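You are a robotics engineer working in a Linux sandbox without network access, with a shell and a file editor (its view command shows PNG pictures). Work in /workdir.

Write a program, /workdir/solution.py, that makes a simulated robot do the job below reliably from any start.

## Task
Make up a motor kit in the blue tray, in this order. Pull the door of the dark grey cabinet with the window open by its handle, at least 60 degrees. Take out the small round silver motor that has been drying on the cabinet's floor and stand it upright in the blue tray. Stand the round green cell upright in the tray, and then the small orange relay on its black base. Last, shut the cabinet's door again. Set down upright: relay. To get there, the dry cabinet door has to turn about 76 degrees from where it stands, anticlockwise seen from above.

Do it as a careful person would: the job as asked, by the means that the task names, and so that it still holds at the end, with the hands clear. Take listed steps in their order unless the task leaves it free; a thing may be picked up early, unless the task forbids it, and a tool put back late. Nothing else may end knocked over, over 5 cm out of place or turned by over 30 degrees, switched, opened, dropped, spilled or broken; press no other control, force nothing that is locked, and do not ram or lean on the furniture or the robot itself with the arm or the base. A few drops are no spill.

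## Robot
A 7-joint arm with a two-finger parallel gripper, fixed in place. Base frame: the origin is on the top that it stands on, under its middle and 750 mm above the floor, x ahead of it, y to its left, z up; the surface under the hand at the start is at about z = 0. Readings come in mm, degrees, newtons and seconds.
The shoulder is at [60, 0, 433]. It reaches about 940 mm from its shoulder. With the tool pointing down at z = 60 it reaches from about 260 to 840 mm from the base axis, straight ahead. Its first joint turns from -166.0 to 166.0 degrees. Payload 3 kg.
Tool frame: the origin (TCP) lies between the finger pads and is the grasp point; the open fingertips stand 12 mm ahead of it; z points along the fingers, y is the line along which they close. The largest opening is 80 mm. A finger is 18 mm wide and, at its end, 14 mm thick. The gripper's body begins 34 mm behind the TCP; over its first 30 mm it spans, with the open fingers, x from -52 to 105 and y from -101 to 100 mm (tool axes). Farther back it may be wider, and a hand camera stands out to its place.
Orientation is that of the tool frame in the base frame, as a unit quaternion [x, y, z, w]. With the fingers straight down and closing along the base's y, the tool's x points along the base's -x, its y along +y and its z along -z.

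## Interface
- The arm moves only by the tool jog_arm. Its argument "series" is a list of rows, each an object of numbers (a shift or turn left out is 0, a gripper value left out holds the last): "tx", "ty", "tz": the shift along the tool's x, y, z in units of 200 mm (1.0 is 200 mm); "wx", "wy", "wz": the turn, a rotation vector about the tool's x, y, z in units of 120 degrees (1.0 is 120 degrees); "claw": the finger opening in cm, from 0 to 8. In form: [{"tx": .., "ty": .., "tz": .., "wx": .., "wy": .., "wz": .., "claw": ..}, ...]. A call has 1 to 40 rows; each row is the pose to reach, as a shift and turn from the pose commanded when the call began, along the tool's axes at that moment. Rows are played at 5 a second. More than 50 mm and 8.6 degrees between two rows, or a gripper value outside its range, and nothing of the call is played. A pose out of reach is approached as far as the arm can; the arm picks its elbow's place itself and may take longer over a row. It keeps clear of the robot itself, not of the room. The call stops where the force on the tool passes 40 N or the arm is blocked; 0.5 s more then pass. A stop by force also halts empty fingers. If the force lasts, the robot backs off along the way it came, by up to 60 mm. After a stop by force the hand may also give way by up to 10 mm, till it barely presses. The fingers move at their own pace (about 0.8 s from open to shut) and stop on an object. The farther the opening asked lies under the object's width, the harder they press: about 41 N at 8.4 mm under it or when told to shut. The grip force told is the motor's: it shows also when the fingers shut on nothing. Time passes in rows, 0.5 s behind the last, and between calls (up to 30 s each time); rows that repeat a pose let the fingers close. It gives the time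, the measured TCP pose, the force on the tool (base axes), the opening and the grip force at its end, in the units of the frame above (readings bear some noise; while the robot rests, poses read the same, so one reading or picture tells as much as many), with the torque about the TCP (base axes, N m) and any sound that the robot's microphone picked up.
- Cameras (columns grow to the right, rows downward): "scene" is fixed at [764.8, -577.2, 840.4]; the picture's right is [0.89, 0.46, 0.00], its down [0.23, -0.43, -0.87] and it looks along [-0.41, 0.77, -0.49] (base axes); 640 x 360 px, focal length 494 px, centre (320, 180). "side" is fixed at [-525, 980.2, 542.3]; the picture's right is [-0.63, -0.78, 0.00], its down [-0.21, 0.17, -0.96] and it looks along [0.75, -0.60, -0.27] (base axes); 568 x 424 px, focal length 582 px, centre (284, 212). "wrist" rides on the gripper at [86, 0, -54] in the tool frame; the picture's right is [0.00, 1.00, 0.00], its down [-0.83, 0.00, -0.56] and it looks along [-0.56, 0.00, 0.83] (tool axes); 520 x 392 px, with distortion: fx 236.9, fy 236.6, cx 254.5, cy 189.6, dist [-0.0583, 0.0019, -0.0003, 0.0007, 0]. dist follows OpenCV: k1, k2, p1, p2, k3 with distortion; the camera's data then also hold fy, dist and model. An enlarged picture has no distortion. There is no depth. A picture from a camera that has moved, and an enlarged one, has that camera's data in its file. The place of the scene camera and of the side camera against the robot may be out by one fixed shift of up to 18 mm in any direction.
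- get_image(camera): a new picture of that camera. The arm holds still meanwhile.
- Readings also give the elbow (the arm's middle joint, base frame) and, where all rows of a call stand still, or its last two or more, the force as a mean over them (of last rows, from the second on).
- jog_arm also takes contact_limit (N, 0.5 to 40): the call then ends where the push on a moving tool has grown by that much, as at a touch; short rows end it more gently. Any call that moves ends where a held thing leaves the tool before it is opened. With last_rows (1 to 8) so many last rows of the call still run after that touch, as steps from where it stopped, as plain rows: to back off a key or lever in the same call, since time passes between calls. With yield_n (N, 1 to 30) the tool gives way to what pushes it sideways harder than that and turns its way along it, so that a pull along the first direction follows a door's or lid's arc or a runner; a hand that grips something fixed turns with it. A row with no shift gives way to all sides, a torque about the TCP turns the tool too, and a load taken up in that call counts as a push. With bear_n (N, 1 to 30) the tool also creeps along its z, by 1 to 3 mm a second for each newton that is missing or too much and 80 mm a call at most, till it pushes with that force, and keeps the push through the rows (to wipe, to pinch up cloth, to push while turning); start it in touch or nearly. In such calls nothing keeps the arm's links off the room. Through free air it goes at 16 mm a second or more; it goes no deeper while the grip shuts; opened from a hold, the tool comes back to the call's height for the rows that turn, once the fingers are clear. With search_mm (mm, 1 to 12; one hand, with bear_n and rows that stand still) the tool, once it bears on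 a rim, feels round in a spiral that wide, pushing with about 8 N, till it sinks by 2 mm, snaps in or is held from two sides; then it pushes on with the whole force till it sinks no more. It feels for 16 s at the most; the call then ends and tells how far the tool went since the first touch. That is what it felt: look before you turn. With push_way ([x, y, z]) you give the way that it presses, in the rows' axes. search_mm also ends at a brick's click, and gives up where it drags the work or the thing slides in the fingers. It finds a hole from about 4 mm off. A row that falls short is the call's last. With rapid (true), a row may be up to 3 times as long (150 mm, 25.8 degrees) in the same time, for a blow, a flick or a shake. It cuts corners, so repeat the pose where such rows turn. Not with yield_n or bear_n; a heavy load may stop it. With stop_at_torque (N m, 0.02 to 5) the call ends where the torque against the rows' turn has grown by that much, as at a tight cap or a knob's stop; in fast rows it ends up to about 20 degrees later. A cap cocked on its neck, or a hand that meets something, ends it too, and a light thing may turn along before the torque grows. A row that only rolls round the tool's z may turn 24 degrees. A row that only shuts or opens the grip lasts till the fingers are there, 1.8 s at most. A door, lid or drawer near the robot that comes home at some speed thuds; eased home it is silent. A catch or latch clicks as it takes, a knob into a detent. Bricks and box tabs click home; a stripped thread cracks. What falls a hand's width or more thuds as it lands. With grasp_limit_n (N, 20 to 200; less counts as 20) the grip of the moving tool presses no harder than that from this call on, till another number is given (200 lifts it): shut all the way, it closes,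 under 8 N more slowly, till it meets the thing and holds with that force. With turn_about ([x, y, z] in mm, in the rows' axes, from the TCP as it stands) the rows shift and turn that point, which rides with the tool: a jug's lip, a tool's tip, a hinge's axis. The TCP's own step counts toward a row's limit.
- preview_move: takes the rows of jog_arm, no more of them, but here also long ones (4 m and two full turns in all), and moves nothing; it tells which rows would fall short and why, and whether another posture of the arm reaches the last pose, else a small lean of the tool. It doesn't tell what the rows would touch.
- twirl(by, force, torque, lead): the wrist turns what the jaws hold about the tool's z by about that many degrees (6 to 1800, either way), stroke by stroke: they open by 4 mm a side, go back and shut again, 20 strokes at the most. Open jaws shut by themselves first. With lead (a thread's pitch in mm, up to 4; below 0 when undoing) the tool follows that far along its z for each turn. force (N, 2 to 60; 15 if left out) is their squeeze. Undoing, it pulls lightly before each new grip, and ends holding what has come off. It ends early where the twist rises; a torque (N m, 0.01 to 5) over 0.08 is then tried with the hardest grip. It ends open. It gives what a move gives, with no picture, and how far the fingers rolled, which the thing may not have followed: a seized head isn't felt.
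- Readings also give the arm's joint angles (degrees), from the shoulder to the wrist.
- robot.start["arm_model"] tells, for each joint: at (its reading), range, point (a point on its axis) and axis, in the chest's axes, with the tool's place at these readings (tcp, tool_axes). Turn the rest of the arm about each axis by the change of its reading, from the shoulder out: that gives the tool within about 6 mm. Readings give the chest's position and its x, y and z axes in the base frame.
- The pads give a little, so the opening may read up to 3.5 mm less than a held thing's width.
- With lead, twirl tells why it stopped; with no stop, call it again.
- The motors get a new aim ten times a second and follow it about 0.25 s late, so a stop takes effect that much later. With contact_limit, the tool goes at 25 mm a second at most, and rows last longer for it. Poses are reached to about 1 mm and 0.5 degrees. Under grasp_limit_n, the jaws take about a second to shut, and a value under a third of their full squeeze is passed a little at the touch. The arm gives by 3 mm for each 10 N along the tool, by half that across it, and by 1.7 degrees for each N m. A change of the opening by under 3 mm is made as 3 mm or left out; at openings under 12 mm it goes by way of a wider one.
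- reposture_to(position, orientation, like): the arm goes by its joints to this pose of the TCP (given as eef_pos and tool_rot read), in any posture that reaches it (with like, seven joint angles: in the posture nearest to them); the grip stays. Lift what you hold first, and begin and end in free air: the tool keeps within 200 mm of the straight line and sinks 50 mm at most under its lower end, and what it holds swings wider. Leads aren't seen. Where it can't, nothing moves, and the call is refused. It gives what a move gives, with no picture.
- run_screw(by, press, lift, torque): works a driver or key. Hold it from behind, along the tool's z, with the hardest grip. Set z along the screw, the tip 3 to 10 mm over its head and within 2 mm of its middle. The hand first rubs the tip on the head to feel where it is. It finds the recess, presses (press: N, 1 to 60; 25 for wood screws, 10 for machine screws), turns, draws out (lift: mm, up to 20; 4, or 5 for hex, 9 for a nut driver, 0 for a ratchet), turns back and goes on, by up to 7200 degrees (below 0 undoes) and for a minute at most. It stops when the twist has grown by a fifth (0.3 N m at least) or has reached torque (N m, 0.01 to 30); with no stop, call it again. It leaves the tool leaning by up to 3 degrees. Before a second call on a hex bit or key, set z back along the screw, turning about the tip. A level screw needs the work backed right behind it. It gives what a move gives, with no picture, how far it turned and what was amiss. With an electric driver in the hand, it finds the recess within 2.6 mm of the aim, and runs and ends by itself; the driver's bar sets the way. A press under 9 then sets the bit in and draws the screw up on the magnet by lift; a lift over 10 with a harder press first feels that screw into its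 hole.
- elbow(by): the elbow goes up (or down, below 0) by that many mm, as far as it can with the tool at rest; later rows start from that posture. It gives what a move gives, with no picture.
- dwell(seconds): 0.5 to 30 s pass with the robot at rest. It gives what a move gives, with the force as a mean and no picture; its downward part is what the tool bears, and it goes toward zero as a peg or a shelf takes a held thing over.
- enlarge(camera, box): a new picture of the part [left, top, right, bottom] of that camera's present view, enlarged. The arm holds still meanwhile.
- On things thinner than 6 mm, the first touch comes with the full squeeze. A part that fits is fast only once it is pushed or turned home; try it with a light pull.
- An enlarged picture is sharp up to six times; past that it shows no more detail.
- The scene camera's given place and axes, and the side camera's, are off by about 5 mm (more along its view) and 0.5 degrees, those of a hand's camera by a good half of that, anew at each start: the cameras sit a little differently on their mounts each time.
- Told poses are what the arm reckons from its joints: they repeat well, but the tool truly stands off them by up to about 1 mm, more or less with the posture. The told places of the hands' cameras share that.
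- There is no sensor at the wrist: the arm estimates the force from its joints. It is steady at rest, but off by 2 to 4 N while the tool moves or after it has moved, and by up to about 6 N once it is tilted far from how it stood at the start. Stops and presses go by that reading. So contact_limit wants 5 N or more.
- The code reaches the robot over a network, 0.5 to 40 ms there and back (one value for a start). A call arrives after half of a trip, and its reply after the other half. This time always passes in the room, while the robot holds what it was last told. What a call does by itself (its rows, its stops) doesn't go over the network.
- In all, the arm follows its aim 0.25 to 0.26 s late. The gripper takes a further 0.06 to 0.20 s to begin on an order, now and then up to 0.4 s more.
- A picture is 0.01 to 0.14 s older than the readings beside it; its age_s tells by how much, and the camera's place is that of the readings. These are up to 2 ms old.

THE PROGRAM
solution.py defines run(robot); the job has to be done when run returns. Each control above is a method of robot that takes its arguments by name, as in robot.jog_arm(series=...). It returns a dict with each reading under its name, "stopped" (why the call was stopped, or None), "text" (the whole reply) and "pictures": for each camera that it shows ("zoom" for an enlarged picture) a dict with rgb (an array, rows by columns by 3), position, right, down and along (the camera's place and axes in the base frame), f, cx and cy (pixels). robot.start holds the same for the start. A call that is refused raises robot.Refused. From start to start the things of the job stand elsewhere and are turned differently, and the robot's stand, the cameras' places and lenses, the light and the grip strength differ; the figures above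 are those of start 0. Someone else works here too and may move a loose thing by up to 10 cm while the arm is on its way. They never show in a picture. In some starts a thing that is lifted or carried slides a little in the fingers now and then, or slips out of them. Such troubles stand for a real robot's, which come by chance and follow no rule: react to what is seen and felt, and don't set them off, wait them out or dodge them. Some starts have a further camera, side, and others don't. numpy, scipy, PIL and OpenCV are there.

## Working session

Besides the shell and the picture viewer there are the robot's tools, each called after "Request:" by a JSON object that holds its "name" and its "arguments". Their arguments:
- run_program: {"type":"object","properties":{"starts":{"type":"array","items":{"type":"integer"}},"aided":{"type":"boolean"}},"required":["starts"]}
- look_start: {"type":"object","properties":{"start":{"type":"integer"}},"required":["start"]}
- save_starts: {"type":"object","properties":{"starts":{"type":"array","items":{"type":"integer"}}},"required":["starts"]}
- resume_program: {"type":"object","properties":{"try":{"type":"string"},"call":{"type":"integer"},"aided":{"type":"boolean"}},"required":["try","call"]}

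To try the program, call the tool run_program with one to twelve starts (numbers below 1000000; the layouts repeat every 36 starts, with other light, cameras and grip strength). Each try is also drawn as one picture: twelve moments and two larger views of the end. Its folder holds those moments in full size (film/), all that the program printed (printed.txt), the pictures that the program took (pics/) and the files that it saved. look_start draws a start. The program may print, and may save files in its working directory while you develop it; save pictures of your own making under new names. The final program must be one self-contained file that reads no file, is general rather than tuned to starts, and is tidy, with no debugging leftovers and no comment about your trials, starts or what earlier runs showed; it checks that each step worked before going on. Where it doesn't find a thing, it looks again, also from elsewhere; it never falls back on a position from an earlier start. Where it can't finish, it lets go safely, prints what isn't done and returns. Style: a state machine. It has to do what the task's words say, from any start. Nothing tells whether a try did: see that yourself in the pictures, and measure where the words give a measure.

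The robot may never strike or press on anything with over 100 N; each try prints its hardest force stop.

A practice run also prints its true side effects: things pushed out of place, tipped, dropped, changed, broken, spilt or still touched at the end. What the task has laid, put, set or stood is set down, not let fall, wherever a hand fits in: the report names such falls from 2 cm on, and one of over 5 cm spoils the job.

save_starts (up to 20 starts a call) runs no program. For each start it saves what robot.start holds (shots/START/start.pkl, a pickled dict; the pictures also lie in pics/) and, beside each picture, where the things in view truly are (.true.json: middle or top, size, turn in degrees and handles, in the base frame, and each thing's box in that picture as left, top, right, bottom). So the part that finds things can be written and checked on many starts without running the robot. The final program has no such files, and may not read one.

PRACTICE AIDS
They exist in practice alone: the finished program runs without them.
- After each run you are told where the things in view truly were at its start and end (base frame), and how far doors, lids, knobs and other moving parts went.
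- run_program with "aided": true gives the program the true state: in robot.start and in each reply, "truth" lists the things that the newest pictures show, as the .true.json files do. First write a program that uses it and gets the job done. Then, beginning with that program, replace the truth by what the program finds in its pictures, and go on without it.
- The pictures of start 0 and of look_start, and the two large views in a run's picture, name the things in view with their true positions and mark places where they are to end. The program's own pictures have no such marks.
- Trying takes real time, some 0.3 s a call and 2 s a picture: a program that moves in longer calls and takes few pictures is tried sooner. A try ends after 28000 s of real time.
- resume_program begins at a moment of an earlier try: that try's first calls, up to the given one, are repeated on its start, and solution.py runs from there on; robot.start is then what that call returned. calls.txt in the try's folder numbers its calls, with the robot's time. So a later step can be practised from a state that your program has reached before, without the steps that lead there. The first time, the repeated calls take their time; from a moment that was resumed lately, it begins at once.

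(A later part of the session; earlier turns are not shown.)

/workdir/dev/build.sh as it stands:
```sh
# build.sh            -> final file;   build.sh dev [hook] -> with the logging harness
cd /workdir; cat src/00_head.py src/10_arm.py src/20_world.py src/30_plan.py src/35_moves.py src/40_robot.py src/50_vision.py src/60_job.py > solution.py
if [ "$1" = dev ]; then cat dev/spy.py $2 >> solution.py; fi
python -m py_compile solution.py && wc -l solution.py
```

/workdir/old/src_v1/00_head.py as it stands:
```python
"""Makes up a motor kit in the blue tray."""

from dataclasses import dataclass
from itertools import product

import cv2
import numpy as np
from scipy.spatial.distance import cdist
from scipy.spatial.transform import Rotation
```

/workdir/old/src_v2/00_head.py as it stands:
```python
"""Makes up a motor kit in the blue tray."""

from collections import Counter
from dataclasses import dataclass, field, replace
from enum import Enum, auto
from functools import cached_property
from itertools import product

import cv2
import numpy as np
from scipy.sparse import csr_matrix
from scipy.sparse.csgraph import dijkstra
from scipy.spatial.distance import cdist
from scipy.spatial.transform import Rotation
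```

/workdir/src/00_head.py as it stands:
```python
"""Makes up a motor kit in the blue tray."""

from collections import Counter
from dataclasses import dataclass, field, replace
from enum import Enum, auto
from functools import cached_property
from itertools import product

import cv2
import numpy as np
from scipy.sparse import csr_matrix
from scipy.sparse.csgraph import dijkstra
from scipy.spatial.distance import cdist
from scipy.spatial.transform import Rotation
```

```bash
cd /workdir; cat src/50_vision.py
```

```text
# --------------------------------------------------------------------------
# Seeing: a shape is drawn as the camera would see it, and matched by edges and colour
# --------------------------------------------------------------------------

EDGE_SHARE = 0.6
GRAIN = 0.012


def ramp(values, start, end):
    return np.clip((values - start) / (end - start), 0, 1)


def colour_map(rgb, colour):
    """How well each pixel fits the colour, from 0 to 1."""
    red, green, blue = np.log(rgb + 6).transpose(2, 0, 1)
    if colour == "green":
        return ramp(np.minimum(green - red, green - blue + 0.05), 0.05, 0.25)
    if colour == "blue":
        return ramp(blue - green, 0.25, 0.42) * ramp(blue - red, 0.3, 0.5)
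    if colour == "orange":
        return ramp(red - blue, 0.55, 0.95) * ramp(red - green, 0.0, 0.15)
    if colour == "pale":
        return ramp(rgb.min(axis=2), 45, 85)
    if colour == "dark":
        return ramp(rgb[..., 0], 135, 75) * ramp(np.abs(blue - red), 0.6, 0.4)
    return ramp(rgb.max(axis=2), 85, 45)


def edge_map(image):
    """Edges of any contrast, as their strength times the cosine and sine of twice their direction."""
    shape = (*image.shape[:2], -1)
    image = cv2.GaussianBlur(image, (0, 0), 0.9)
    gx, gy = (cv2.Sobel(image, cv2.CV_32F, *order, scale=1 / 8).reshape(shape) for order in ((1, 0), (0, 1)))
    xx, yy, xy = ((a * b).mean(axis=2) for a, b in ((gx, gx), (gy, gy), (gx, gy)))
    scale = 0.5 * (xx + yy) + 1.2 * cv2.GaussianBlur(xx + yy, (0, 0), 2.0) + GRAIN ** 2
    return np.dstack([(xx - yy) / scale, 2 * xy / scale])


def cast(shape, frame, eye, rays):
    """Where rays first meet a shape, in ray lengths, and on which face: 3 times the solid's number plus an axis."""
    start = frame.to_local(eye).astype(np.float32)
    rays = np.ascontiguousarray((rays @ frame.axes.astype(np.float32)).transpose(2, 0, 1))
    depth, face = np.full(rays.shape[1:], np.inf, np.float32), np.full(rays.shape[1:], -1)
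    with np.errstate(divide="ignore", invalid="ignore"):
        for n, solid in enumerate(shape.solids):
            low, high = np.float32(solid.low) - start, np.float32(solid.high) - start
            a, b = low[:, None, None] / rays, high[:, None, None] / rays
            enter, leave = np.minimum(a, b), np.maximum(a, b)
            if solid.is_round:
                (x, y, _), radius = (low + high) / 2, (high[0] - low[0]) / 2
                flat, towards = rays[0] ** 2 + rays[1] ** 2, rays[0] * x + rays[1] * y
                root = np.sqrt(towards ** 2 - flat * (x * x + y * y - radius ** 2))
                enter[:2], leave[:2] = (towards - root) / flat, (towards + root) / flat
            first = enter.max(axis=0)
            hit = (first > 0) & (first < np.minimum(leave.min(axis=0), depth))
            depth[hit], face[hit] = first[hit], 3 * n + enter[:, hit].argmax(axis=0)
    return depth, face


class Picture:
    """A camera's picture. `rows` limits the part in use; `correction` shifts the camera along its own axes."""

    def __init__(self, data, rows=None, correction=(0, 0, 0)):
        self.rgb = np.asarray(data["rgb"], np.float32)[:rows]
        self.axes = np.array([data["right"], data["down"], data["along"]], float).T
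        self.eye = np.array(data["position"], float) + self.axes @ correction
        self.focal = np.array([data["f"], data.get("fy") or data["f"]])
        self.centre = np.array([data["cx"], data["cy"]]) - 0.5
        self.k1, self.k2 = (0, 0) if data.get("dist") is None else data["dist"][:2]

    def pixels(self, points):
        """Where points show, and whether they are within the picture."""
        local = (points - self.eye) @ self.axes
        flat = np.clip(local[..., :2] / np.maximum(local[..., 2:], 1e-3), -1.5, 1.5)
        square = (flat ** 2).sum(axis=-1, keepdims=True)
        pixels = self.centre + self.focal * flat * (1 + self.k1 * square + self.k2 * square ** 2)
        inside = (pixels >= 0) & (pixels <= np.array(self.rgb.shape[1::-1]) - 1)
        return pixels.astype(np.float32), inside.all(axis=-1) & (local[..., 2] > 0)


class Patch:
    """A picture round a point, redrawn as if looked at squarely, with `scale` mm to a pixel."""

    def __init__(self, picture, centre, half, scale, colours, hiders):
        self.eye, self.half, self.scale, self.colours = picture.eye, half, scale, colours
        self.distance = np.linalg.norm(centre - self.eye)
        along = (centre - self.eye) / self.distance
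        right = np.cross(picture.axes[:, 1], along)
        right /= np.linalg.norm(right)
        self.axes = np.column_stack([right, np.cross(along, right), along])
        x, y = np.meshgrid(*[np.arange(-half, half + 1) * scale] * 2)
        self.rays = np.float32(np.dstack([x, y, np.full_like(x, self.distance, float)]) @ self.axes.T)
        pixels, self.shown = picture.pixels(self.eye + self.rays)
        shrink = scale * picture.focal[0] / self.distance
        rgb = cv2.GaussianBlur(picture.rgb, (0, 0), 0.4 * shrink) if shrink > 1.3 else picture.rgb
        self.rgb = cv2.remap(rgb, pixels, None, cv2.INTER_CUBIC, borderMode=cv2.BORDER_REPLICATE).clip(0, 255)
        for shape, frame in hiders:
            self.shown &= cast(shape, frame, self.eye, self.rays)[0] > 1 - 30 / self.distance
        tints = [colour_map(self.rgb, colour) - 0.5 for colour in colours]
        self.features = np.float32(np.dstack([edge_map(np.log(self.rgb + 15)), *tints]) * self.shown[..., None])

    def template(self, shape, frame, half):
        """Weights for the features, whose sum is near 1 where the shape is and near 0 elsewhere."""
        inner = slice(self.half - half, self.half + half + 1)
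        face = cast(shape, frame, self.eye, self.rays[inner, inner])[1]
        edges = edge_map(np.float32(face))
        tints = []
        for colour in self.colours:
            own = np.array([solid.colour == colour for solid in shape.solids] + [False])[face // 3]
            beside = ~own & (cv2.dilate(np.uint8(own), cv2.getStructuringElement(cv2.MORPH_ELLIPSE, (11, 11))) > 0)
            tints.append((own - beside * own.sum() / (beside.sum() + 1)) / (np.sqrt(own.sum()) + 1))
        weight = (1 - EDGE_SHARE) / (sum(tint.clip(0).sum() for tint in tints) + 1e-6)
        return np.float32(np.dstack([EDGE_SHARE * edges / ((edges ** 2).sum() + 1e-6), *(weight * t for t in tints)]))

    def scores(self, shape, frame, half, points):
        """How well the shape fits when it is moved from the patch's centre to each of the points."""
        response = cv2.matchTemplate(self.features, self.template(shape, frame, half), cv2.TM_CCORR)
        local = (points - self.eye) @ self.axes
        pixels = local[:, :2] / local[:, 2:] * self.distance / self.scale + self.half - half
        return cv2.remap(response, np.float32(pixels[None]), None, cv2.INTER_CUBIC, borderMode=cv2.BORDER_REPLICATE)[0]


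@dataclass
class Sighting:
    score: float
    frame: Frame


def best(sightings):
    return max(sightings, key=lambda sighting: sighting.score, default=Sighting(0.0, None))


def match(pictures, shape, frames, reach, scale, hiders=(), plane=np.eye(3)[:2]):
    """The best fit of each of the frames when it may shift by up to `reach` along the plane."""
    centre, radius = np.mean([frame.to_base(shape.middle) for frame in frames], axis=0), np.linalg.norm(shape.size) / 2
    steps = np.arange(-reach, reach + 1e-6, scale / 2 if reach < 12 * scale else scale)
    shifts = np.array(list(product(steps, steps))) @ plane
    colours = sorted({solid.colour for solid in shape.solids} - {None})
    scores = np.zeros((len(frames), len(shifts)))
    for picture in pictures:
        half = int(radius / scale / np.sqrt(max(1 - (radius / np.linalg.norm(centre - picture.eye)) ** 2, 0.4))) + 4
        patch = Patch(picture, centre, half + 3 + int(1.4 * reach / scale), scale, colours, hiders)
        if patch.shown.any():
            scores += [patch.scores(shape, frame, half, centre + shifts) for frame in frames]
    return [Sighting(row.max() / len(pictures), frame.shifted(shifts[row.argmax()])) for frame, row in zip(frames, scores)]


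def refine(pictures, shape, frame, steps, hiders=()):
    """Homes in on a shape; each step gives the reach, the scale and the turns to try."""
    for reach, scale, turns in steps:
        sighting = best(match(pictures, shape, [frame.turned(turn, shape.middle) for turn in turns], reach, scale, hiders))
        frame = sighting.frame
    return sighting


def leading(sightings, shape, count):
    """The best sightings that differ from each other, best first."""
    kept, outlines = [], []
    for sighting in sorted(sightings, key=lambda sighting: -sighting.score):
        corners = sighting.frame.to_base(shape.corners)
        if len(kept) < count and all(np.abs(corners - other).max() > shape.size.max() / 2 for other in outlines):
            kept.append(sighting)
            outlines.append(corners)
    return kept


def tiles(room, pictures, around, radius, step):
    """Spots on the bench and the cabinet's floor that show in the pictures, within the radius."""
    xs, ys = 10 + step * (np.arange(-int(1000 / step), int(280 / step)) + 0.5), np.arange(-200, 400, step)
    spots = [room.floor_under(room.cabinet.to_base((x, y, 0))) for x, y in product(xs, ys)]
    return [spot for spot in spots if np.linalg.norm((spot - around)[:2]) < radius + 0.7 * step
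            and (room.door_angle > 30 or not room.in_cabinet(spot)) and any(p.pixels(spot)[1] for p in pictures)]


def camera_correction(picture, opening):
    """How far the wrist camera sits from its told place, along its axes, as the fingers in its picture show."""
    pad, back = opening / 2 + np.array([0, 9.4]), opening / 2 + np.array([9.4, 13.2])
    fingers = Shape(*(Solid((-8.8, min(side * y), -4.5), (8.8, max(side * y), 13), colour)
                      for side in (-1, 1) for y, colour in ((pad, "dark"), (back, None))))
    axes = picture.axes @ spin(-90) @ hand(0, CAMERA_PITCH).T @ hand(0, 0)
    tcp = picture.eye - axes @ CAMERA_PLACE
    along = (tcp - picture.eye) / np.linalg.norm(CAMERA_PLACE)
    frames = [Frame(tcp + depth * along, 0, axes) for depth in np.arange(-12, 12.1, 0.75)]
    seen = best(match([picture], fingers, frames, 9, 0.5, plane=np.array([axes[:, 1], np.cross(along, axes[:, 1])])))
    return (tcp - seen.frame.origin) @ picture.axes if seen.score > 0.25 else np.zeros(3)


def locate_cabinet(pictures):
    """Searches all round the robot for a cabinet whose door is turned its way."""
    found = []
    for x, y in product(range(-1120, 1121, 160), repeat=2):
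        if 500 < np.hypot(x, y) < 1150:
            frames = [CABINET.resting(np.array([x, y, 0]), heading((x, y)) + turn) for turn in range(-60, 61, 12)]
            found += match(pictures, CABINET, frames, 96, 12)
    steps = ((60, 10, range(-12, 13, 6)), (20, 6, range(-4, 5, 2)))
    return best(refine(pictures, CABINET, seen.frame, steps) for seen in leading(found, CABINET, 6))


def measure_cabinet(picture, guess):
    steps = ((44, 4, range(-12, 13, 3)), (8, 2, range(-2, 3)), (3, 1.2, np.arange(-0.6, 0.7, 0.3)))
    return refine([picture], CABINET_PANEL, guess, steps)


def measure_door(picture, room, angles):
    """The angle, out of those given, at which the door fits the picture best, and the score."""
    seen = best(match([picture], DOOR, [room.cabinet.turned(angle)], 1.5, 1.5)[0] for angle in angles)
    return seen.frame.yaw - room.cabinet.yaw, seen.score


def find_tray(pictures, room, around, radius):
    hiders = [(CABINET_WALLS, room.cabinet), (DOOR, room.door), (STAND_PLATE, BASE)]
    found = []
    for spot in tiles(room, pictures, around, radius, 80):
        if not room.in_cabinet(spot):
            frames = [Frame(spot * [1, 1, 0], yaw) for yaw in range(0, 180, 15)]
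            found += match(pictures, TRAY, frames, 52, 4, hiders)
    steps = ((24, 3, (-10, -5, 0, 5, 10)), (6, 1.5, (-3, -1.5, 0, 1.5, 3)), (2, 1, (-0.7, 0, 0.7)))
    return best(refine(pictures, TRAY, seen.frame, steps, hiders) for seen in leading(found, TRAY, 3))


def fit_part(pictures, room, part, frame, reach=10):
    """Homes in on a part that is about where the frame says."""
    turns = (0,) if part.is_round and frame.upright else np.arange(-2, 3)
    frame = part.resting(room.floor_under(frame.to_base(part.middle)), frame.yaw, frame.rest)
    steps = ((reach, 1, 8 * np.array(turns)), (3, 0.7, 2.5 * np.array(turns)))
    return refine(pictures, part, frame, steps, room.things(without=part) + [(STAND_PLATE, BASE)])


def find_part(pictures, room, part, around, radius, may_lie):
    """The fits of a part within the radius, best first: upright or, if it may, lying."""
    poses = [(yaw, np.eye(3)) for yaw in range(0, 360, 360 if part.is_round else 24)]
    if may_lie:
        poses += product(range(0, 360, 24), part.lying_rests)
    hiders = room.things(without=part) + [(STAND_PLATE, BASE)]
    found = []
    for spot in tiles(room, pictures, around, radius, 56):
        for upright in (True, False)[:1 + may_lie]:
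            frames = [part.resting(spot, yaw, rest) for yaw, rest in poses if (rest[2, 2] > 0.9) == upright]
            found += match(pictures, part, frames, 36, 1.5, hiders)
    return leading([fit_part(pictures, room, part, seen.frame) for seen in leading(found, part, 12)], part, 12)
```

```bash
cd /workdir; cat src/60_job.py
```

```text
# --------------------------------------------------------------------------
# The job
# --------------------------------------------------------------------------

class State(Enum):
    CHOOSE = auto()
    FIND_CABINET = auto()
    SURVEY = auto()
    FIND_DOOR = auto()
    OPEN_DOOR = auto()
    LOCATE = auto()
    PICK = auto()
    CARRY = auto()
    SET_DOWN = auto()
    CHECK_KIT = auto()
    SHUT_DOOR = auto()
    RECOVER = auto()
    GIVE_UP = auto()
    END = auto()


# Scores of a fit that is worth a closer look, that is accepted, and that needs no second look.
HINT, FOUND, CERTAIN = 0.28, 0.36, 0.44
DOOR_ANGLES = (76, 84, 68, 88, 64)
OPEN_ANGLE, SHUT_ANGLE = 62.0, 1.5
# Bench places to look at, in the cabinet's frame, and from how far.
VANTAGES = (((-270, 150, 0), 450), ((-140, 240, 0), 300), ((-400, 240, 0), 300), ((-380, 10, 0), 300),
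            ((-140, 40, 0), 300), ((-600, 100, 0), 350))
MOST_SETBACKS = 8


class Job:
    """Each state has a method of its name that does one step and returns the next state."""

    def __init__(self, robot):
        self.robot = robot
        self.arm = Arm(robot)
        self.room = Room()
        self.correction = None
        self.door_is_known = self.door_was_opened = False
        self.door_goal = None
        self.part = None
        self.hold = self.destination = self.placing = None
        self.whereabouts = {}
        self.touched, self.set_in_tray, self.done, self.abandoned = set(), set(), set(), set()
        self.setbacks = Counter()

    def run(self):
        state = State.CHOOSE
        while state is not State.END:
            try:
                state = getattr(self, state.name.lower())()
            except (Setback, self.robot.Refused) as setback:
                print(f"{state.name.lower().replace('_', ' ')}: {setback}")
                state = self.after_setback(state)
        self.report()

    def after_setback(self, state):
        self.setbacks[self.part] += 1
        if state is State.GIVE_UP:
            return State.END
        if self.setbacks[self.part] > MOST_SETBACKS + 2 * (self.part is not None):
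            return State.GIVE_UP
        if state is State.RECOVER:
            return State.CHOOSE
        return State.RECOVER

    def report(self):
        undone = [f"the {part.name} does not stand in the tray" for part in KIT if part not in self.done]
        if not self.door_was_opened:
            undone.insert(0, "the door was not opened")
        elif not self.door_is_known or self.room.door_angle > SHUT_ANGLE:
            undone.append("the door is not shut")
        print("Not done: " + "; ".join(undone) + "." if undone else "The kit stands in the tray and the door is shut.")

    # ---- states ----

    def choose(self):
        """Goes on with the first thing that is still to do."""
        room = self.room
        if self.hold:
            return State.CARRY
        self.abandoned |= {part for part in KIT if self.setbacks[part] > MOST_SETBACKS}
        self.part = None
        if not room.cabinet:
            return State.FIND_CABINET
        if not self.door_is_known:
            return State.FIND_DOOR
        if not room.tray:
            return State.SURVEY
        waiting = [part for part in KIT if part not in self.done | self.abandoned]
        if not waiting:
            return State.SHUT_DOOR if room.door_angle > SHUT_ANGLE else State.END
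        if room.door_angle < OPEN_ANGLE:
            return State.OPEN_DOOR
        self.part = waiting[0]
        return State.LOCATE

    def find_cabinet(self):
        """First roughly, from the fixed cameras and from high up, then closely by its front panel."""
        pictures = [Picture(data, FREE_ROWS if camera == "wrist" else None)
                    for camera, data in self.robot.start["pictures"].items()]
        bearing = heading(locate_cabinet(pictures).frame.to_base(CABINET.middle))
        for turn in (0, 45, -45, 90, -90, 135, -135):
            target = spin(np.clip(wrap(bearing + turn), -150, 150)) @ [620, 0, 100]
            overview = self.view(target, heading(target) + np.array([0, 20, -20]), (35, 25, 45), (620, 680))
            pictures.append(overview)
            rough = locate_cabinet(pictures)
            if rough.frame and match([overview], CABINET, [rough.frame], 30, 6)[0].score > HINT:
                break
        else:
            raise Setback("the cabinet is not in sight")
        self.room.cabinet = rough.frame
        try:
            seen = measure_cabinet(self.view_front(), rough.frame)
        finally:
            self.room.cabinet = None
        if seen.score < HINT:
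            raise Setback("the cabinet's panel is not where it seemed to be")
        self.room.cabinet = seen.frame
        return State.CHOOSE

    def find_door(self):
        """Measures the door's angle from above; a door that seems shut is then looked at from the front."""
        room, cabinet = self.room, self.room.cabinet
        picture = self.view(cabinet.to_base((-120, 180, 300)), cabinet.yaw + np.array([0, -30, 30, -60, 60]), (30, 20), (330, 380))
        room.door_angle, score = measure_door(picture, room, np.arange(0, 93, 1.0))
        if score < HINT:
            raise Setback("the door does not show clearly")
        if room.door_angle < 6:
            room.door_angle, _ = measure_door(self.view_front(), room, np.arange(0, 8, 0.5))
        self.door_is_known = True
        return State.CHOOSE

    def survey(self):
        """Finds the tray, and the parts that stand on the bench."""
        room = self.room
        for picture, target in self.vantages():
            tray = find_tray([picture], room, target, 500)
            if tray.score > CERTAIN and not room.tray:
                room.tray = tray.frame
            for part in {CELL, RELAY} - set(room.parts):
                seen = best(find_part([picture], room, part, target, 400, False))
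                if seen.score > CERTAIN:
                    self.note(part, seen.frame)
            if room.tray and CELL in room.parts and RELAY in room.parts:
                break
        if not room.tray:
            raise Setback("the tray is not in sight")
        return State.CHOOSE

    def open_door(self):
        goal, self.door_goal = self.door_goal or self.best_door_angle(), None
        self.swing_door(goal)
        self.door_was_opened = self.door_is_known = True
        return State.CHOOSE

    def locate(self):
        """Looks for the part where it was last, then all over the bench."""
        room, part = self.room, self.part
        room.parts.pop(part, None)
        for picture, target, radius in self.searches(part):
            for seen in find_part([picture], room, part, target, radius, part in self.touched)[:3]:
                if seen.score > HINT and self.confirm(part, seen, picture):
                    if part in self.set_in_tray and room.stands_in_tray(part):
                        self.done.add(part)
                        return State.CHOOSE
                    return State.PICK
        self.touched.add(part)
        self.setbacks[part] += 2
        raise Setback(f"the {part.name} is not in sight")

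    def pick(self):
        arm, room, part = self.arm, self.room, self.part
        _, self.destination, ranked = self.plan_transfer(room, part)
        if not ranked:
            self.door_goal = self.best_door_angle()
            if abs(self.door_goal - room.door_angle) < 2:
                self.door_goal = None
                raise Setback(f"the {part.name} is out of reach")
            return State.OPEN_DOOR
        hold, play = ranked[0].choice
        arm.open(hold.width + play)
        option = arm.begin(self.by_carry(ranked), self.travel_setting())
        seen = fit_part([self.picture()], room, part, room.parts[part])
        shift = seen.frame.to_base(part.middle) - room.middle_of(part)
        if seen.score < HINT or np.linalg.norm(shift) > 9:
            raise Setback(f"the {part.name} is no longer where it was")
        grasp, lifted, away = ((place + shift, axes) for place, axes in option.poses[3::3])
        self.touched.add(part)
        self.set_in_tray.discard(part)
        arm.move(grasp, contact_limit=12)
        arm.grip(hold.width)
        self.hold = hold
        del room.parts[part]
        arm.move(lifted, away, step=8)
        return State.CARRY

    def carry(self):
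        """Takes the part to just over its place, and sees that the tray is still there."""
        arm, room, hold = self.arm, self.room, self.hold
        ranked = arm.rank(*carries(room, hold, arm.pose, self.destination), onward=True)
        if ranked:
            self.placing = ranked[0]
            arm.move(*self.placing.poses[:-7])
        else:
            self.placing = arm.begin(arm.rank(*self.destination(room, hold)), self.travel_setting())
        if self.destination is into_tray:
            seen = find_tray([self.picture()], room, room.tray.origin, 130)
            if seen.score > FOUND and np.linalg.norm(seen.frame.origin - room.tray.origin) > 15:
                room.move_tray(seen.frame)
                raise Setback("the tray has been moved")
        return State.SET_DOWN

    def set_down(self):
        arm, room, hold = self.arm, self.room, self.hold
        (place, _), away = self.placing.poses[-4], self.placing.poses[-1]
        if arm.feel_down(place - 8 * UP) and arm.place[2] > place[2] + 21:
            arm.move((place + HOVER * UP, arm.axes))
            self.look_at_tray()
            raise Setback(f"something is in the {hold.part.name}'s way down")
        arm.open(hold.width + RELEASE_PLAY)
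        self.hold = None
        self.note(hold.part, Frame(self.placing.choice))
        arm.move(away)
        if self.destination is not into_tray:
            self.setbacks[hold.part] += 1
            return State.CHOOSE
        self.set_in_tray.add(hold.part)
        return State.CHECK_KIT

    def check_kit(self):
        """Sees that each part that was set in the tray stands there."""
        room, picture = self.room, self.look_at_tray()
        self.done.clear()
        for part in self.set_in_tray & set(room.parts):
            seen = best(find_part([picture], room, part, room.middle_of(part), 10, True))
            if seen.score > FOUND:
                self.note(part, seen.frame)
                if room.stands_in_tray(part):
                    self.done.add(part)
        return State.CHOOSE

    def shut_door(self):
        self.swing_door(0.0)
        self.room.door_angle, score = measure_door(self.view_front(), self.room, np.arange(0, 12, 0.5))
        if score < HINT or self.room.door_angle > SHUT_ANGLE:
            raise Setback("the door has not stayed shut")
        self.door_is_known = True
        return State.CHECK_KIT

    def recover(self):
        """Frees the hand, unless it still has a good hold of a part, and backs away."""
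        if not (self.hold and self.arm.held_width):
            self.let_go()
            self.back_off()
        elif self.setbacks[self.part] % 3 == 0:
            self.destination = stood_on_bench
        return State.CHOOSE

    def give_up(self):
        self.let_go()
        self.back_off()
        return State.END

    # ---- the hand ----

    def let_go(self):
        """Opens the jaws; a part that is still in them is first lowered till it stands."""
        arm, hold, self.hold = self.arm, self.hold, None
        arm.held_width = None
        if hold:
            floor = self.room.floor_under(arm.place)
            self.whereabouts[hold.part] = floor + 15 * UP
            if arm.opening > 3:
                arm.feel_down(floor + LOWEST_TCP * UP)
        if 3 < arm.opening < 31:
            arm.open(arm.opening + RELEASE_PLAY)

    def back_off(self):
        boxes = self.room.boxes(without=self.part) + BENCH_TOP
        ranked = self.arm.rank(*retreats(self.arm.pose, Setting(boxes, self.arm.opening)), onward=True)
        if ranked:
            self.arm.trace(ranked[0].poses, contact_limit=15)

    def travel_setting(self):
        return Setting(self.room.boxes() + BENCH_CLUTTER, self.arm.opening, self.hold and self.hold.spheres(sag=10))

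    # ---- looking ----

    def picture(self):
        data = self.robot.get_image(camera="wrist")["pictures"]["wrist"]
        if self.correction is None:
            self.correction = camera_correction(Picture(data), self.arm.opening)
        return Picture(data, FREE_ROWS, self.correction)

    def view(self, target, yaws, pitches, distances):
        setting = self.travel_setting()
        self.arm.begin(self.arm.rank(*views(self.room, target, yaws, pitches, distances, setting)), setting)
        return self.picture()

    def view_front(self):
        cabinet = self.room.cabinet
        yaws = cabinet.yaw + np.array([0, 15, -15, 30, -30])
        return self.view(cabinet.to_base((0, 185, 80)), yaws, (55, 45, 35), (350, 400, 300))

    def view_close(self, target, yaw=None, pitches=(25, 10, 40, 55)):
        """A look at a place from near by, best along `yaw`, which else is away from the robot."""
        if self.room.in_cabinet(target):
            return self.view(target, self.room.cabinet.yaw + np.array([0, -15, 15, -30]), (50, 60, 70), (220, 270))
        turns = (0, 30, -30, 60, -60, 90, -90, 120, -120, 150, -150) if yaw is None else (0, 180, 25, -25, 155, -155, 50, -50)
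        return self.view(target, (heading(target) if yaw is None else yaw) + np.array(turns), pitches, (220, 270, 330))

    def vantages(self):
        """Pictures of the bench from one place after another, each with the point that it looks at."""
        cabinet = self.room.cabinet
        yaws = cabinet.yaw + np.array([90, -90, 70, -70, 45, -45, 0])
        for point, distance in VANTAGES:
            target = cabinet.to_base(point)
            setting = self.travel_setting()
            ranked = self.arm.rank(*views(self.room, target, yaws, (5, 20, 35), (distance, distance - 40, distance + 60), setting))
            if ranked:
                self.arm.begin(ranked, setting)
                yield self.picture(), target

    def searches(self, part):
        """Pictures to look for a part in, each with the middle and the radius of the search."""
        shelf = self.room.cabinet.to_base((70, 190, CABINET_FLOOR + 20))
        target = self.whereabouts.get(part, shelf if part is MOTOR else None)
        if target is not None:
            picture = self.view_close(target)
            yield picture, target, 170
            if not self.room.in_cabinet(target):
                yield self.view_close(target, heading(picture.axes[:, 0]), (40, 25, 10)), target, 170
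        for picture, target in self.vantages():
            yield picture, target, 350
        if part is MOTOR:
            yield self.view_close(shelf), shelf, 250

    def confirm(self, part, seen, picture):
        """Notes where the part is, if it shows plainly or a second look from another side bears it out."""
        middle = seen.frame.to_base(part.middle)
        if seen.score < CERTAIN or not seen.frame.upright or np.linalg.norm(middle - picture.eye) > 340:
            second = self.view_close(middle, heading(picture.axes[:, 0]) if seen.frame.upright else seen.frame.yaw, (40, 25, 10))
            seen = best(find_part([picture, second], self.room, part, middle, 10, part in self.touched))
        if seen.score > FOUND:
            self.note(part, seen.frame)
        return seen.score > FOUND

    def note(self, part, frame):
        self.room.parts[part] = frame
        self.whereabouts[part] = self.room.middle_of(part)

    def look_at_tray(self):
        """Finds the tray anew, looking further afield if need be, and returns a picture of it."""
        room = self.room
        picture = self.view_close(room.tray.to_base(15 * UP), pitches=(15, 30, 45))
        seen = find_tray([picture], room, room.tray.origin, 150)
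        if seen.score < FOUND:
            picture, seen = next(((picture, seen) for picture, target in self.vantages()
                                  for seen in [find_tray([picture], room, target, 500)] if seen.score > CERTAIN), (picture, None))
        if seen is None:
            raise Setback("the tray is not in sight")
        room.move_tray(seen.frame)
        return picture

    # ---- planning ----

    def plan_transfer(self, room, part):
        """The cost, the destination and the ranked picks for the hold that suits both picking and placing.
        A part that can't go straight into the tray is first put on the bench, to be taken anew."""
        planner, picked = self.arm.planner, {}
        detours = (stood_on_bench,) if room.parts[part].upright else (stood_on_bench, laid_on_bench)
        for detour, destination in enumerate((into_tray, *detours)):
            lowest, chosen = np.inf, None
            for n, (hold, play) in enumerate(product(holds(part), PICK_PLAYS)):
                if hold.cost + PICK_PLAYS[0] - play + 4 > lowest:
                    continue
                if n not in picked:
                    picked[n] = self.arm.rank(*picks(room, hold, play))
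                if picked[n] and picked[n][0].cost + 2 < lowest:
                    placing = planner.rank(*destination(room, hold), picked[n][0].posture)
                    if placing and picked[n][0].cost + placing[0].cost < lowest:
                        lowest, chosen = picked[n][0].cost + placing[0].cost, picked[n]
            if chosen:
                return lowest + 40 * detour, destination, chosen
        return 150, None, []

    def by_carry(self, ranked):
        """The best few of the ranked picks, reordered by how well the part can be carried on from them."""
        def cost(pick):
            ways = carries(self.room, pick.choice[0], pick.poses[-1], self.destination)
            onward = self.arm.planner.rank(*ways, pick.last_posture, onward=True)
            return pick.cost + (onward[0].cost if onward else 45)

        return sorted(distinct(ranked, 6), key=cost)

    def best_door_angle(self):
        """The open angle that leaves the arm the most room for the parts that are still on the bench."""
        costs = {}
        for angle in DOOR_ANGLES:
            room = replace(self.room, door_angle=angle, parts=dict(self.room.parts))
            each = [0]
            for part in KIT:
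                if part in room.parts and part not in self.done:
                    each.append(self.plan_transfer(room, part)[0])
                    del room.parts[part]
            swing = self.arm.rank(*swings(self.room, angle))
            costs[angle] = sum(each) + (swing[0].cost if swing else 1e3) + abs(angle - DOOR_ANGLES[0]) / 3
            if max(each) < 18 and swing:
                break
        return min(costs, key=costs.get)

    # ---- the door ----

    def swing_door(self, goal):
        """Takes the handle and leads the door round its hinge, giving way to what pushes across the arc.
        A door to be shut is eased home till its catch has clicked and it bears on its frame."""
        arm, room = self.arm, self.room
        arm.open(HANDLE_OPENING)
        option = arm.begin(arm.rank(*swings(room, goal)), self.travel_setting())
        self.door_is_known = False
        arm.move(option.poses[2], contact_limit=12)
        free = arm.force
        arm.grip(HANDLE_WIDTH)
        end = goal or min(2.5, room.door_angle)
        stages = np.array_split(np.linspace(room.door_angle, end, 43)[1:], 7)
        if not goal:
            stages += [[angle, angle] for angle in np.arange(end - 0.3, -2.5, -0.3)]
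        aim, give, clicked = option.poses[2], np.zeros(3), False
        for angles in stages:
            inward, force = room.door.axes[:, 0], arm.force - free
            clicked |= arm.clicked
            if not goal and room.door_angle < 1.5 and -force @ inward > (8 if clicked else 28):
                break
            give += 0.1 * (force - (force @ inward) * inward)
            poses = [handle_pose(room.cabinet.turned(angle).shifted(give), *option.choice) for angle in angles]
            if not arm.follow(poses, origin=aim):
                room.door_angle = heading(room.cabinet.to_local(arm.place - give)) - heading(HANDLE)
                raise Setback(f"the door is held up ({arm.stopped})")
            aim, room.door_angle = poses[-1], angles[-1]
        room.door_angle = goal
        arm.open(HANDLE_OPENING)
        arm.move((option.poses[-1][0] + give, option.poses[-1][1]))


def run(robot):
    Job(robot).run()
```

```bash
cd /workdir; sed -i '/cached_property/d' src/00_head.py; cat dev/spy.py; cat dev/fake.py; sh dev/build.sh dev
```

```text
# ---------------- dev harness (never part of the final file) ----------------
import pickle,time,sys as _sys,traceback
np.set_printoptions(suppress=True,linewidth=200,precision=1)
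NAMES={'motor':'damp motor','cell':'cell with a tab','relay':'open relay'}
class Spy:
    def __init__(s,r): s.r=r; s.start=r.start; s.Refused=r.Refused; s.n=0; s.truth={}; s.data=[]; s.last=r.start; s.state=''; s.job=None; s.log=open('log.txt','w'); s.upd(r.start)
    def say(s,*a): print(*a,file=s.log,flush=True)
    def upd(s,r):
        for t in r.get('truth',[]):
            if 'top' not in t:
                o=s.truth.get(t['name'])
                if o and 'tilt' in t and (o['centre']!=t['centre'] or o['tilt']!=t['tilt']): s.say('   truth',t['name'],t['centre'],'yaw',t['yaw'],'tilt',t['tilt'],t.get('foot_top_z'))
                s.truth[t['name']]=t
    def __getattr__(s,k):
        def f(**a):
            s.n+=1
            try: r=getattr(s.r,k)(**a)
            except s.Refused as e: s.say(s.n,k,'REFUSED',e); raise
            if k=='get_image':
                T={t['name']:t for t in r.get('truth',[]) if 'top' not in t}; s.upd(r); j=s.job; p=r['pictures'][a['camera']]
                s.data.append(dict(tag=s.state,n=s.n,pic=p,seen=T,truth=dict(s.truth),last={k:s.last[k] for k in ('eef_pos','tool_rot','opening','joint angles')},corr=j.correction,
                    room=dict(cab=j.room.cabinet and (j.room.cabinet.origin,j.room.cabinet.yaw),door=j.room.door_angle,tray=j.room.tray and (j.room.tray.origin,j.room.tray.yaw),parts={q.name:(f.origin,f.yaw,f.rest) for q,f in j.room.parts.items()})))
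                s.say(s.n,'PIC',len(s.data)-1)
            elif 'eef_pos' in r:
                s.last=r
                ex=[l for l in r['text'].split('\n') if l.startswith('heard')]
                s.say(s.n,k[:4],r['time'],np.array(r['eef_pos']),np.array(r['joint angles']).round(),'F',r['contact_force'],'w',r['opening'],r['grasp_force'],(r['stopped'] or '')[:70],ex or '', ('dq %.1f'%np.abs(np.array(a['like'])-r['joint angles']).max()) if 'like' in a else '')
                s.upd(r)
            return r
        return f
def _desc(x):
    if isinstance(x,list): return '; '.join(map(_desc,x[:3]))
    if isinstance(x,Sighting): return '%.2f %s'%(x.score,x.frame and '%s %.1f%s'%(x.frame.origin,x.frame.yaw,'' if x.frame.upright else ' LYING'))
    return str(x)
def _watch(name):
    fn=globals()[name]
    def g(*a,**k):
        r=fn(*a,**k)
        if _sys._getframe(1).f_code.co_name not in ('<listcomp>','find_part'): SPY.say('  ',name,*[p.name for p in a if isinstance(p,Part)],_desc(r))
        return r
    globals()[name]=g
for _n in 'camera_correction locate_cabinet measure_cabinet measure_door find_tray fit_part find_part'.split(): _watch(_n)
def _state(name):
    fn=getattr(Job,name)
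    def g(self):
        SPY.state=name+' '+(self.part.name if self.part else '')
        if name!='choose': SPY.say('STATE',SPY.state,self.hold and (self.hold.side,self.hold.height,self.hold.lean,self.destination.__name__) or '')
        try: return HOOKS.get(name,lambda j,f:f(j))(self,fn)
        except Setback as e: SPY.say('SETBACK',e); raise
    setattr(Job,name,g)
HOOKS={}
for _s in State:
    if _s is not State.END: _state(_s.name.lower())
def run(robot):
    global SPY
    SPY=Spy(robot); SPY.job=j=Job(SPY); t=time.time()
    try: j.run()
    finally:
        SPY.say('real %.0f s'%(time.time()-t)); pickle.dump(SPY.data,open('data.pkl','wb'))
# toy world for dry runs of planning + job logic. usage: fake.py mode starts...   mode: plain|slip|lie|move
import sys,time,io,contextlib,os,traceback; sys.path.insert(0,'/workdir/dev')
from util import *
exec(''.join(open(f'/workdir/src/{n}.py').read() for n in '00_head 10_arm 20_world 30_plan 35_moves 40_robot 50_vision 60_job'.split()))
NAMES={MOTOR:'damp motor',CELL:'cell with a tab',RELAY:'open relay'}
class Fake:
    class Refused(Exception): pass
    def __init__(s,n,mode):
        st,T=load(n%36); s.K=Kinematics(st); s.q=np.array(st['joint angles']); s.w=80; s.start=st; s.mode=mode; s.rng=np.random.default_rng(n); s.n=0; s.hops=0
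        o,R=hframe(T); t=T.get('blue board tray'); c=t['centre'] if t else T['blue board tray_top']['top']; t=t or T['blue board tray_top']
        s.W=Room(Frame(o,heading(R[:,0])),0,Frame(np.array(c)*[1,1,0],t['yaw']),{p:Frame(np.array([*T[k]['centre'][:2],T[k]['foot_top_z'][0]],float),T[k]['yaw']) for p,k in NAMES.items()})
        s.held=None; s.door=False; s.victim=KIT[s.rng.integers(3)] if mode!='plain' else None; s.count=s.rng.integers(3,45); s.notes=[]
    def pose(s): p,R,_=s.K.forward(s.q); return p[0],R[0]
    def rep(s,stopped=None):
        p,R=s.pose(); s.n+=1; F=np.zeros(3); txt=''
        if s.door and s.W.door_angle<0.2: F=s.W.door.axes[:,0]*30*s.W.door_angle; txt='heard: click'
        return dict(eef_pos=p.tolist(),tool_rot=Rotation.from_matrix(R).as_quat().tolist(),contact_force=F.tolist(),opening=s.w,stopped=stopped,text=txt,**{'joint angles':s.q.tolist()})
    def carry(s):
        p,R=s.pose()
        if s.door: s.W.door_angle=heading(s.W.cabinet.to_local(p))-heading(HANDLE)
        if s.held:
            part,o,A=s.held; s.W.parts[part]=Frame(p+R@o,0,R@A)
    def settle(s,part,lie=False,scatter=0):
        f=s.W.parts[part]; A=f.axes
        for _ in range(200):
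            m=f.to_base(part.middle)+scatter*s.rng.normal(size=3); spot=s.W.floor_under(m)
            if lie: g=part.resting(spot,s.rng.uniform(0,360),part.lying_rests[s.rng.integers(len(part.lying_rests))])
            elif A[2,2]>0.85: g=part.resting(spot,heading(A[:,0]))
            else: g=part.resting(spot,heading(A[:,2]),max(part.lying_rests,key=lambda r:r[2]@A[2]))
            if not scatter or (distance_to(s.W.boxes(without=part),g.to_base(part.corners)+[0,0,1]).min()>0.5 and s.W.cabinet.to_local(spot)[1]<355): break
        s.W.parts[part]=g
    def reposture_to(s,position,orientation,like): s.q=np.array(like); s.hops+=bool(s.held); s.carry(); return s.rep()
    def jog_arm(s,series,**k):
        assert 1<=len(series)<=40; p,R=s.pose(); last=np.zeros(6)
        for i,r in enumerate(series):
            v=np.array([r.get(n,0) for n in 'tx ty tz wx wy wz'.split()])*([200]*3+[120]*3)
            assert np.linalg.norm((v-last)[:3])<=50 and (Rotation.from_rotvec(v[3:],degrees=True)*Rotation.from_rotvec(last[3:],degrees=True).inv()).magnitude()<np.radians(8.6); last=v
            s.q=s.K.track(s.q,p+R@v[:3],R@Rotation.from_rotvec(v[3:],degrees=True).as_matrix())[0][0]; s.carry()
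            if s.held:
                part=s.held[0]; f=s.W.parts[part]
                if 'contact_limit' in k and v[:3]@R[2]<0 and f.to_base(part.corners)[:,2].min()<s.W.floor_under(f.origin)[2]-0.5: return s.rep('touch')
                if part is s.victim and s.mode in('slip','lie') and 'contact_limit' not in k:
                    s.count-=1
                    if s.count<0:
                        s.held=s.victim=None; s.w=0; s.settle(part,s.mode=='lie',25); g=s.W.parts[part]
                        s.notes.append('SLIP %s %s%s'%(part.name,s.W.cabinet.to_local(g.origin).round(),' tray' if s.W.in_tray(g.origin) else '')); return s.rep('left the tool')
            if 'claw' in r and i==0:
                assert 0<=r['claw']<=8
                if r['claw']>0:
                    s.w=r['claw']*10; s.door=False; s.W.door_angle=max(0,s.W.door_angle)
                    if s.held: s.settle(s.held[0]); s.held=None
                else:
                    s.w=0
                    if s.mode=='move' and s.victim and np.linalg.norm(s.W.middle_of(s.victim)-p)<25:
                        s.settle(s.victim,False,50); s.notes.append('MOVED %s %s'%(s.victim.name,s.W.cabinet.to_local(s.W.parts[s.victim].origin).round())); s.victim=None
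                    if np.linalg.norm((s.W.door.to_base(HANDLE)-p)[:2])<8 and p[2]>190: s.door=True; s.w=10
                    for part,f in s.W.parts.items():
                        l=f.to_local(p)
                        if np.hypot(*l[:2])<9 and 5<l[2]<part.size[2]: s.held=(part,(f.origin-p)@R,R.T@f.axes); s.w=26 if part.is_round or abs(f.axes[:,0]@R[:,1])>0.7 else 15
        return s.rep()
    def get_image(s,camera):
        p,R=s.pose(); c,n=np.cos(np.radians(34)),np.sin(np.radians(34))
        return dict(pictures={'wrist':dict(s.start['pictures']['wrist'],position=p+R@CAMERA_PLACE,right=R[:,1],down=R@[-c,0,-n],along=R@[-n,0,c])})
def shows(P,pt): return all(p.pixels(pt)[1] for p in P)
def camera_correction(*a): return np.zeros(3)
def locate_cabinet(P): return Sighting(.5,F.W.cabinet)
def match(P,shape,frames,*a): return [Sighting(.5*shows(P,frames[0].to_base(shape.middle)*[1,1,.3]),frames[0])]
def measure_cabinet(p,g): return Sighting(.5,g)
def measure_door(p,room,angles): return F.W.door_angle,.5
def find_tray(P,room,a,r): return Sighting(.5*shows(P,F.W.tray.origin),F.W.tray)
def fit_part(P,room,part,f): g=F.W.parts[part]; return Sighting(.5*shows(P,F.W.middle_of(part)),g)
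def find_part(P,room,part,a,r,lie):
    g=F.W.parts[part]; return [Sighting(.5,g)] if shows(P,F.W.middle_of(part)) and np.linalg.norm((F.W.middle_of(part)-a)[:2])<r+40 and (lie or g.upright) else []
_pick,_carry,_swing=Job.pick,Job.carry,Job.swing_door
def carry(j): r=_carry(j); F.notes.append('%s(%d,%g,%d)%s %.0f z%.0f'%(j.part.name[0],j.hold.side,j.hold.height,j.hold.lean,'' if j.destination is into_tray else j.destination.__name__,j.placing.cost,j.placing.poses[0][0][2]-j.placing.poses[-4][0][2] if len(j.placing.poses)>8 else -1)); return r
def swing(j,g): F.notes.append('door%d'%g); _swing(j,g)
Job.carry,Job.swing_door=carry,swing
if __name__=='__main__':
    for n in map(int,sys.argv[2:]):
        f=io.StringIO(); t=time.time(); F=Fake(n,sys.argv[1])
        with contextlib.redirect_stdout(f):
            try: run(F)
            except Exception: print(' '.join(traceback.format_exc().split('\n')[-4:]))
        ok=all(F.W.stands_in_tray(p) for p in KIT) and F.W.door_angle<1
        L=[l for l in f.getvalue().split('\n') if l and 'The kit stands' not in l and 'slipped' not in l]
        print(n,'ok' if ok else 'FAIL','%.0fs'%(time.time()-t),F.n,'hops',F.hops,'|',' | '.join(F.notes),dict(Counter(L)) or '',flush=True)
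1601 solution.py
```

Request:
{"name": "run_program", "arguments": {"starts": [36,40], "aided": true}}

```text
start 36: the program ran to its end; ended at 615 s after 157 calls; force stops 0; side effects: none; picture: runs/010_start36/film.png
truly, at the start (base frame, mm): dry cabinet door middle [504.0, 445.0, 250.0], turned to 0.0 degrees (shut 0.0, open 92.0); damp motor middle [502.0, 502.0, 125.0], turned -135.0 degrees; blue board tray top [368.0, 460.0, 3.0], turned -132.0 degrees; cell with a tab middle [345.0, 320.0, 25.0], turned -153.0 degrees; open relay middle [412.0, 278.0, 13.0], turned 63.0 degrees
truly, at the end (base frame, mm): dry cabinet door middle [504.0, 445.0, 250.0], turned to 0.0 degrees (shut 0.0, open 92.0); damp motor middle [565.0, 533.0, 125.0], turned -134.0 degrees; blue board tray top [368.0, 460.0, 3.0], turned -132.0 degrees; cell with a tab middle [384.0, 480.0, 28.0], turned -155.0 degrees; open relay middle [352.0, 443.0, 16.0], turned -162.0 degrees; amplifier board middle [495.0, 269.0, 7.0], turned -135.0 degrees; salvage board middle [417.0, 191.0, 7.0], turned -135.0 degrees; sleeved cell pack middle [573.0, 205.0, 10.0], turned -135.0 degrees; blue board tray middle [368.0, 460.0, 15.0], turned -132.0 degrees; power resistor middle [342.0, 117.0, 5.0], turned -139.0 degrees; washed board middle [488.0, 120.0, 1.0], turned -135.0 degrees; dry cabinet power switch middle [409.0, 543.0, 45.0], turned to -7.0 degrees (shut -7.0, open 7.0); wire spool middle [689.0, 513.0, 307.0], turned -45.0 degrees; hot air wand middle [619.0, -18.0, 225.0], turned -135.0 degrees; hot air station heat knob middle [569.0, 34.0, 60.0], turned to 0.0 degrees (shut 0.0, open 120.0); circuit board middle [583.0, 619.0, 285.0], turned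 -45.0 degrees
truly, parts that move: dry cabinet door turns from 0 (shut) to 92 (open) degrees: 0 at the start, 0 to 88.3 on the way, 0 at the end; dry cabinet power switch turns from -7 (shut) to 7 (open) degrees: -7 at the start, -7 to -7 on the way, -7 at the end; hot air station heat knob turns from 0 (shut) to 120 (open) degrees: 0 at the start, 0 to 0 on the way, 0 at the end; test jig clamp lid turns from 0 (shut) to 100 (open) degrees: -0 at the start, -0 to -0 on the way, -0 at the end; power supply power switch turns from -7 (shut) to 7 (open) degrees: -7 at the start, -7 to -7 on the way, -7 at the end; power supply voltage knob turns from 0 (shut) to 180 (open) degrees: 0 at the start, 0 to 0 on the way, 0 at the end; hot air station power switch turns from -7 (shut) to 7 (open) degrees: -7 at the start, -7 to -7 on the way, -7 at the end; soldering station heat knob turns from 0 (shut) to 120 (open) degrees: 0 at the start, 0 to 0 on the way, 0 at the end
pick: the motor is no longer where it was
pick: the motor is out of reach
pick: the motor is out of reach
pick: the motor is out of reach
pick: the motor is out of reach
pick: the motor is out of reach
pick: the motor is out of reach
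pick: the motor is out of reach
pick: the motor is out of reach
shut door: the door has not stayed shut
Not done: the motor does not stand in the tray.

start 40: the program ran to its end; ended at 338 s after 133 calls; force stops 0; side effects: none; picture: runs/010_start40/film.png
truly, at the start (base frame, mm): dry cabinet door middle [671.0, -42.0, 250.0], turned to 0.0 degrees (shut 0.0, open 92.0); damp motor middle [710.0, 0.0, 125.0], turned 180.0 degrees; blue board tray top [491.0, -20.0, 3.0], turned -171.0 degrees; cell with a tab middle [403.0, 136.0, 25.0], turned 75.0 degrees; open relay middle [232.0, 115.0, 13.0], turned 81.0 degrees; wire spool middle [850.0, -125.0, 307.0], turned -90.0 degrees
truly, at the end (base frame, mm): dry cabinet door middle [671.0, -42.0, 250.0], turned to 0.0 degrees (shut 0.0, open 92.0); damp motor middle [508.0, 17.0, 28.0], turned 105.0 degrees; blue board tray top [491.0, -20.0, 3.0], turned -171.0 degrees; cell with a tab middle [519.0, -47.0, 28.0], turned 59.0 degrees; open relay middle [464.0, -19.0, 16.0], turned 112.0 degrees; blue board tray middle [491.0, -20.0, 15.0], turned -171.0 degrees; amplifier board middle [540.0, -160.0, 7.0], turned 180.0 degrees; salvage board middle [430.0, -160.0, 7.0], turned 180.0 degrees; dry cabinet power switch middle [673.0, 95.0, 45.0], turned to -7.0 degrees (shut -7.0, open 7.0); power resistor middle [325.0, -160.0, 5.0], turned 176.0 degrees; sleeved cell pack middle [550.0, -260.0, 10.0], turned 180.0 degrees; washed board middle [430.0, -260.0, 1.0], turned 180.0 degrees; wire spool middle [850.0, -125.0, 307.0], turned -90.0 degrees; dry cabinet middle [820.0, -45.0, 200.0], turned -90.0 degrees; hot air station heat knob middle [427.0, -379.0, 60.0],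 turned to 0.0 degrees (shut 0.0, open 120.0); test jig clamp lid middle [200.0, -233.0, 55.0], turned to -0.0 degrees (shut 0.0, open 100.0)
truly, parts that move: dry cabinet door turns from 0 (shut) to 92 (open) degrees: 0 at the start, 0 to 76.1 on the way, 0 at the end; dry cabinet power switch turns from -7 (shut) to 7 (open) degrees: -7 at the start, -7 to -7 on the way, -7 at the end; hot air station heat knob turns from 0 (shut) to 120 (open) degrees: 0 at the start, 0 to 0 on the way, 0 at the end; test jig clamp lid turns from 0 (shut) to 100 (open) degrees: -0 at the start, -0 to -0 on the way, -0 at the end; hot air station power switch turns from -7 (shut) to 7 (open) degrees: -7 at the start, -7 to -7 on the way, -7 at the end; power supply power switch turns from -7 (shut) to 7 (open) degrees: -7 at the start, -7 to -7 on the way, -7 at the end; soldering station heat knob turns from 0 (shut) to 120 (open) degrees: 0 at the start, 0 to 0 on the way, 0 at the end; soldering station power switch turns from -7 (shut) to 7 (open) degrees: -7 at the start, -7 to -7 on the way, -7 at the end
pick: the cell is no longer where it was
shut door: the door has not stayed shut
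The kit stands in the tray and the door is shut.
```

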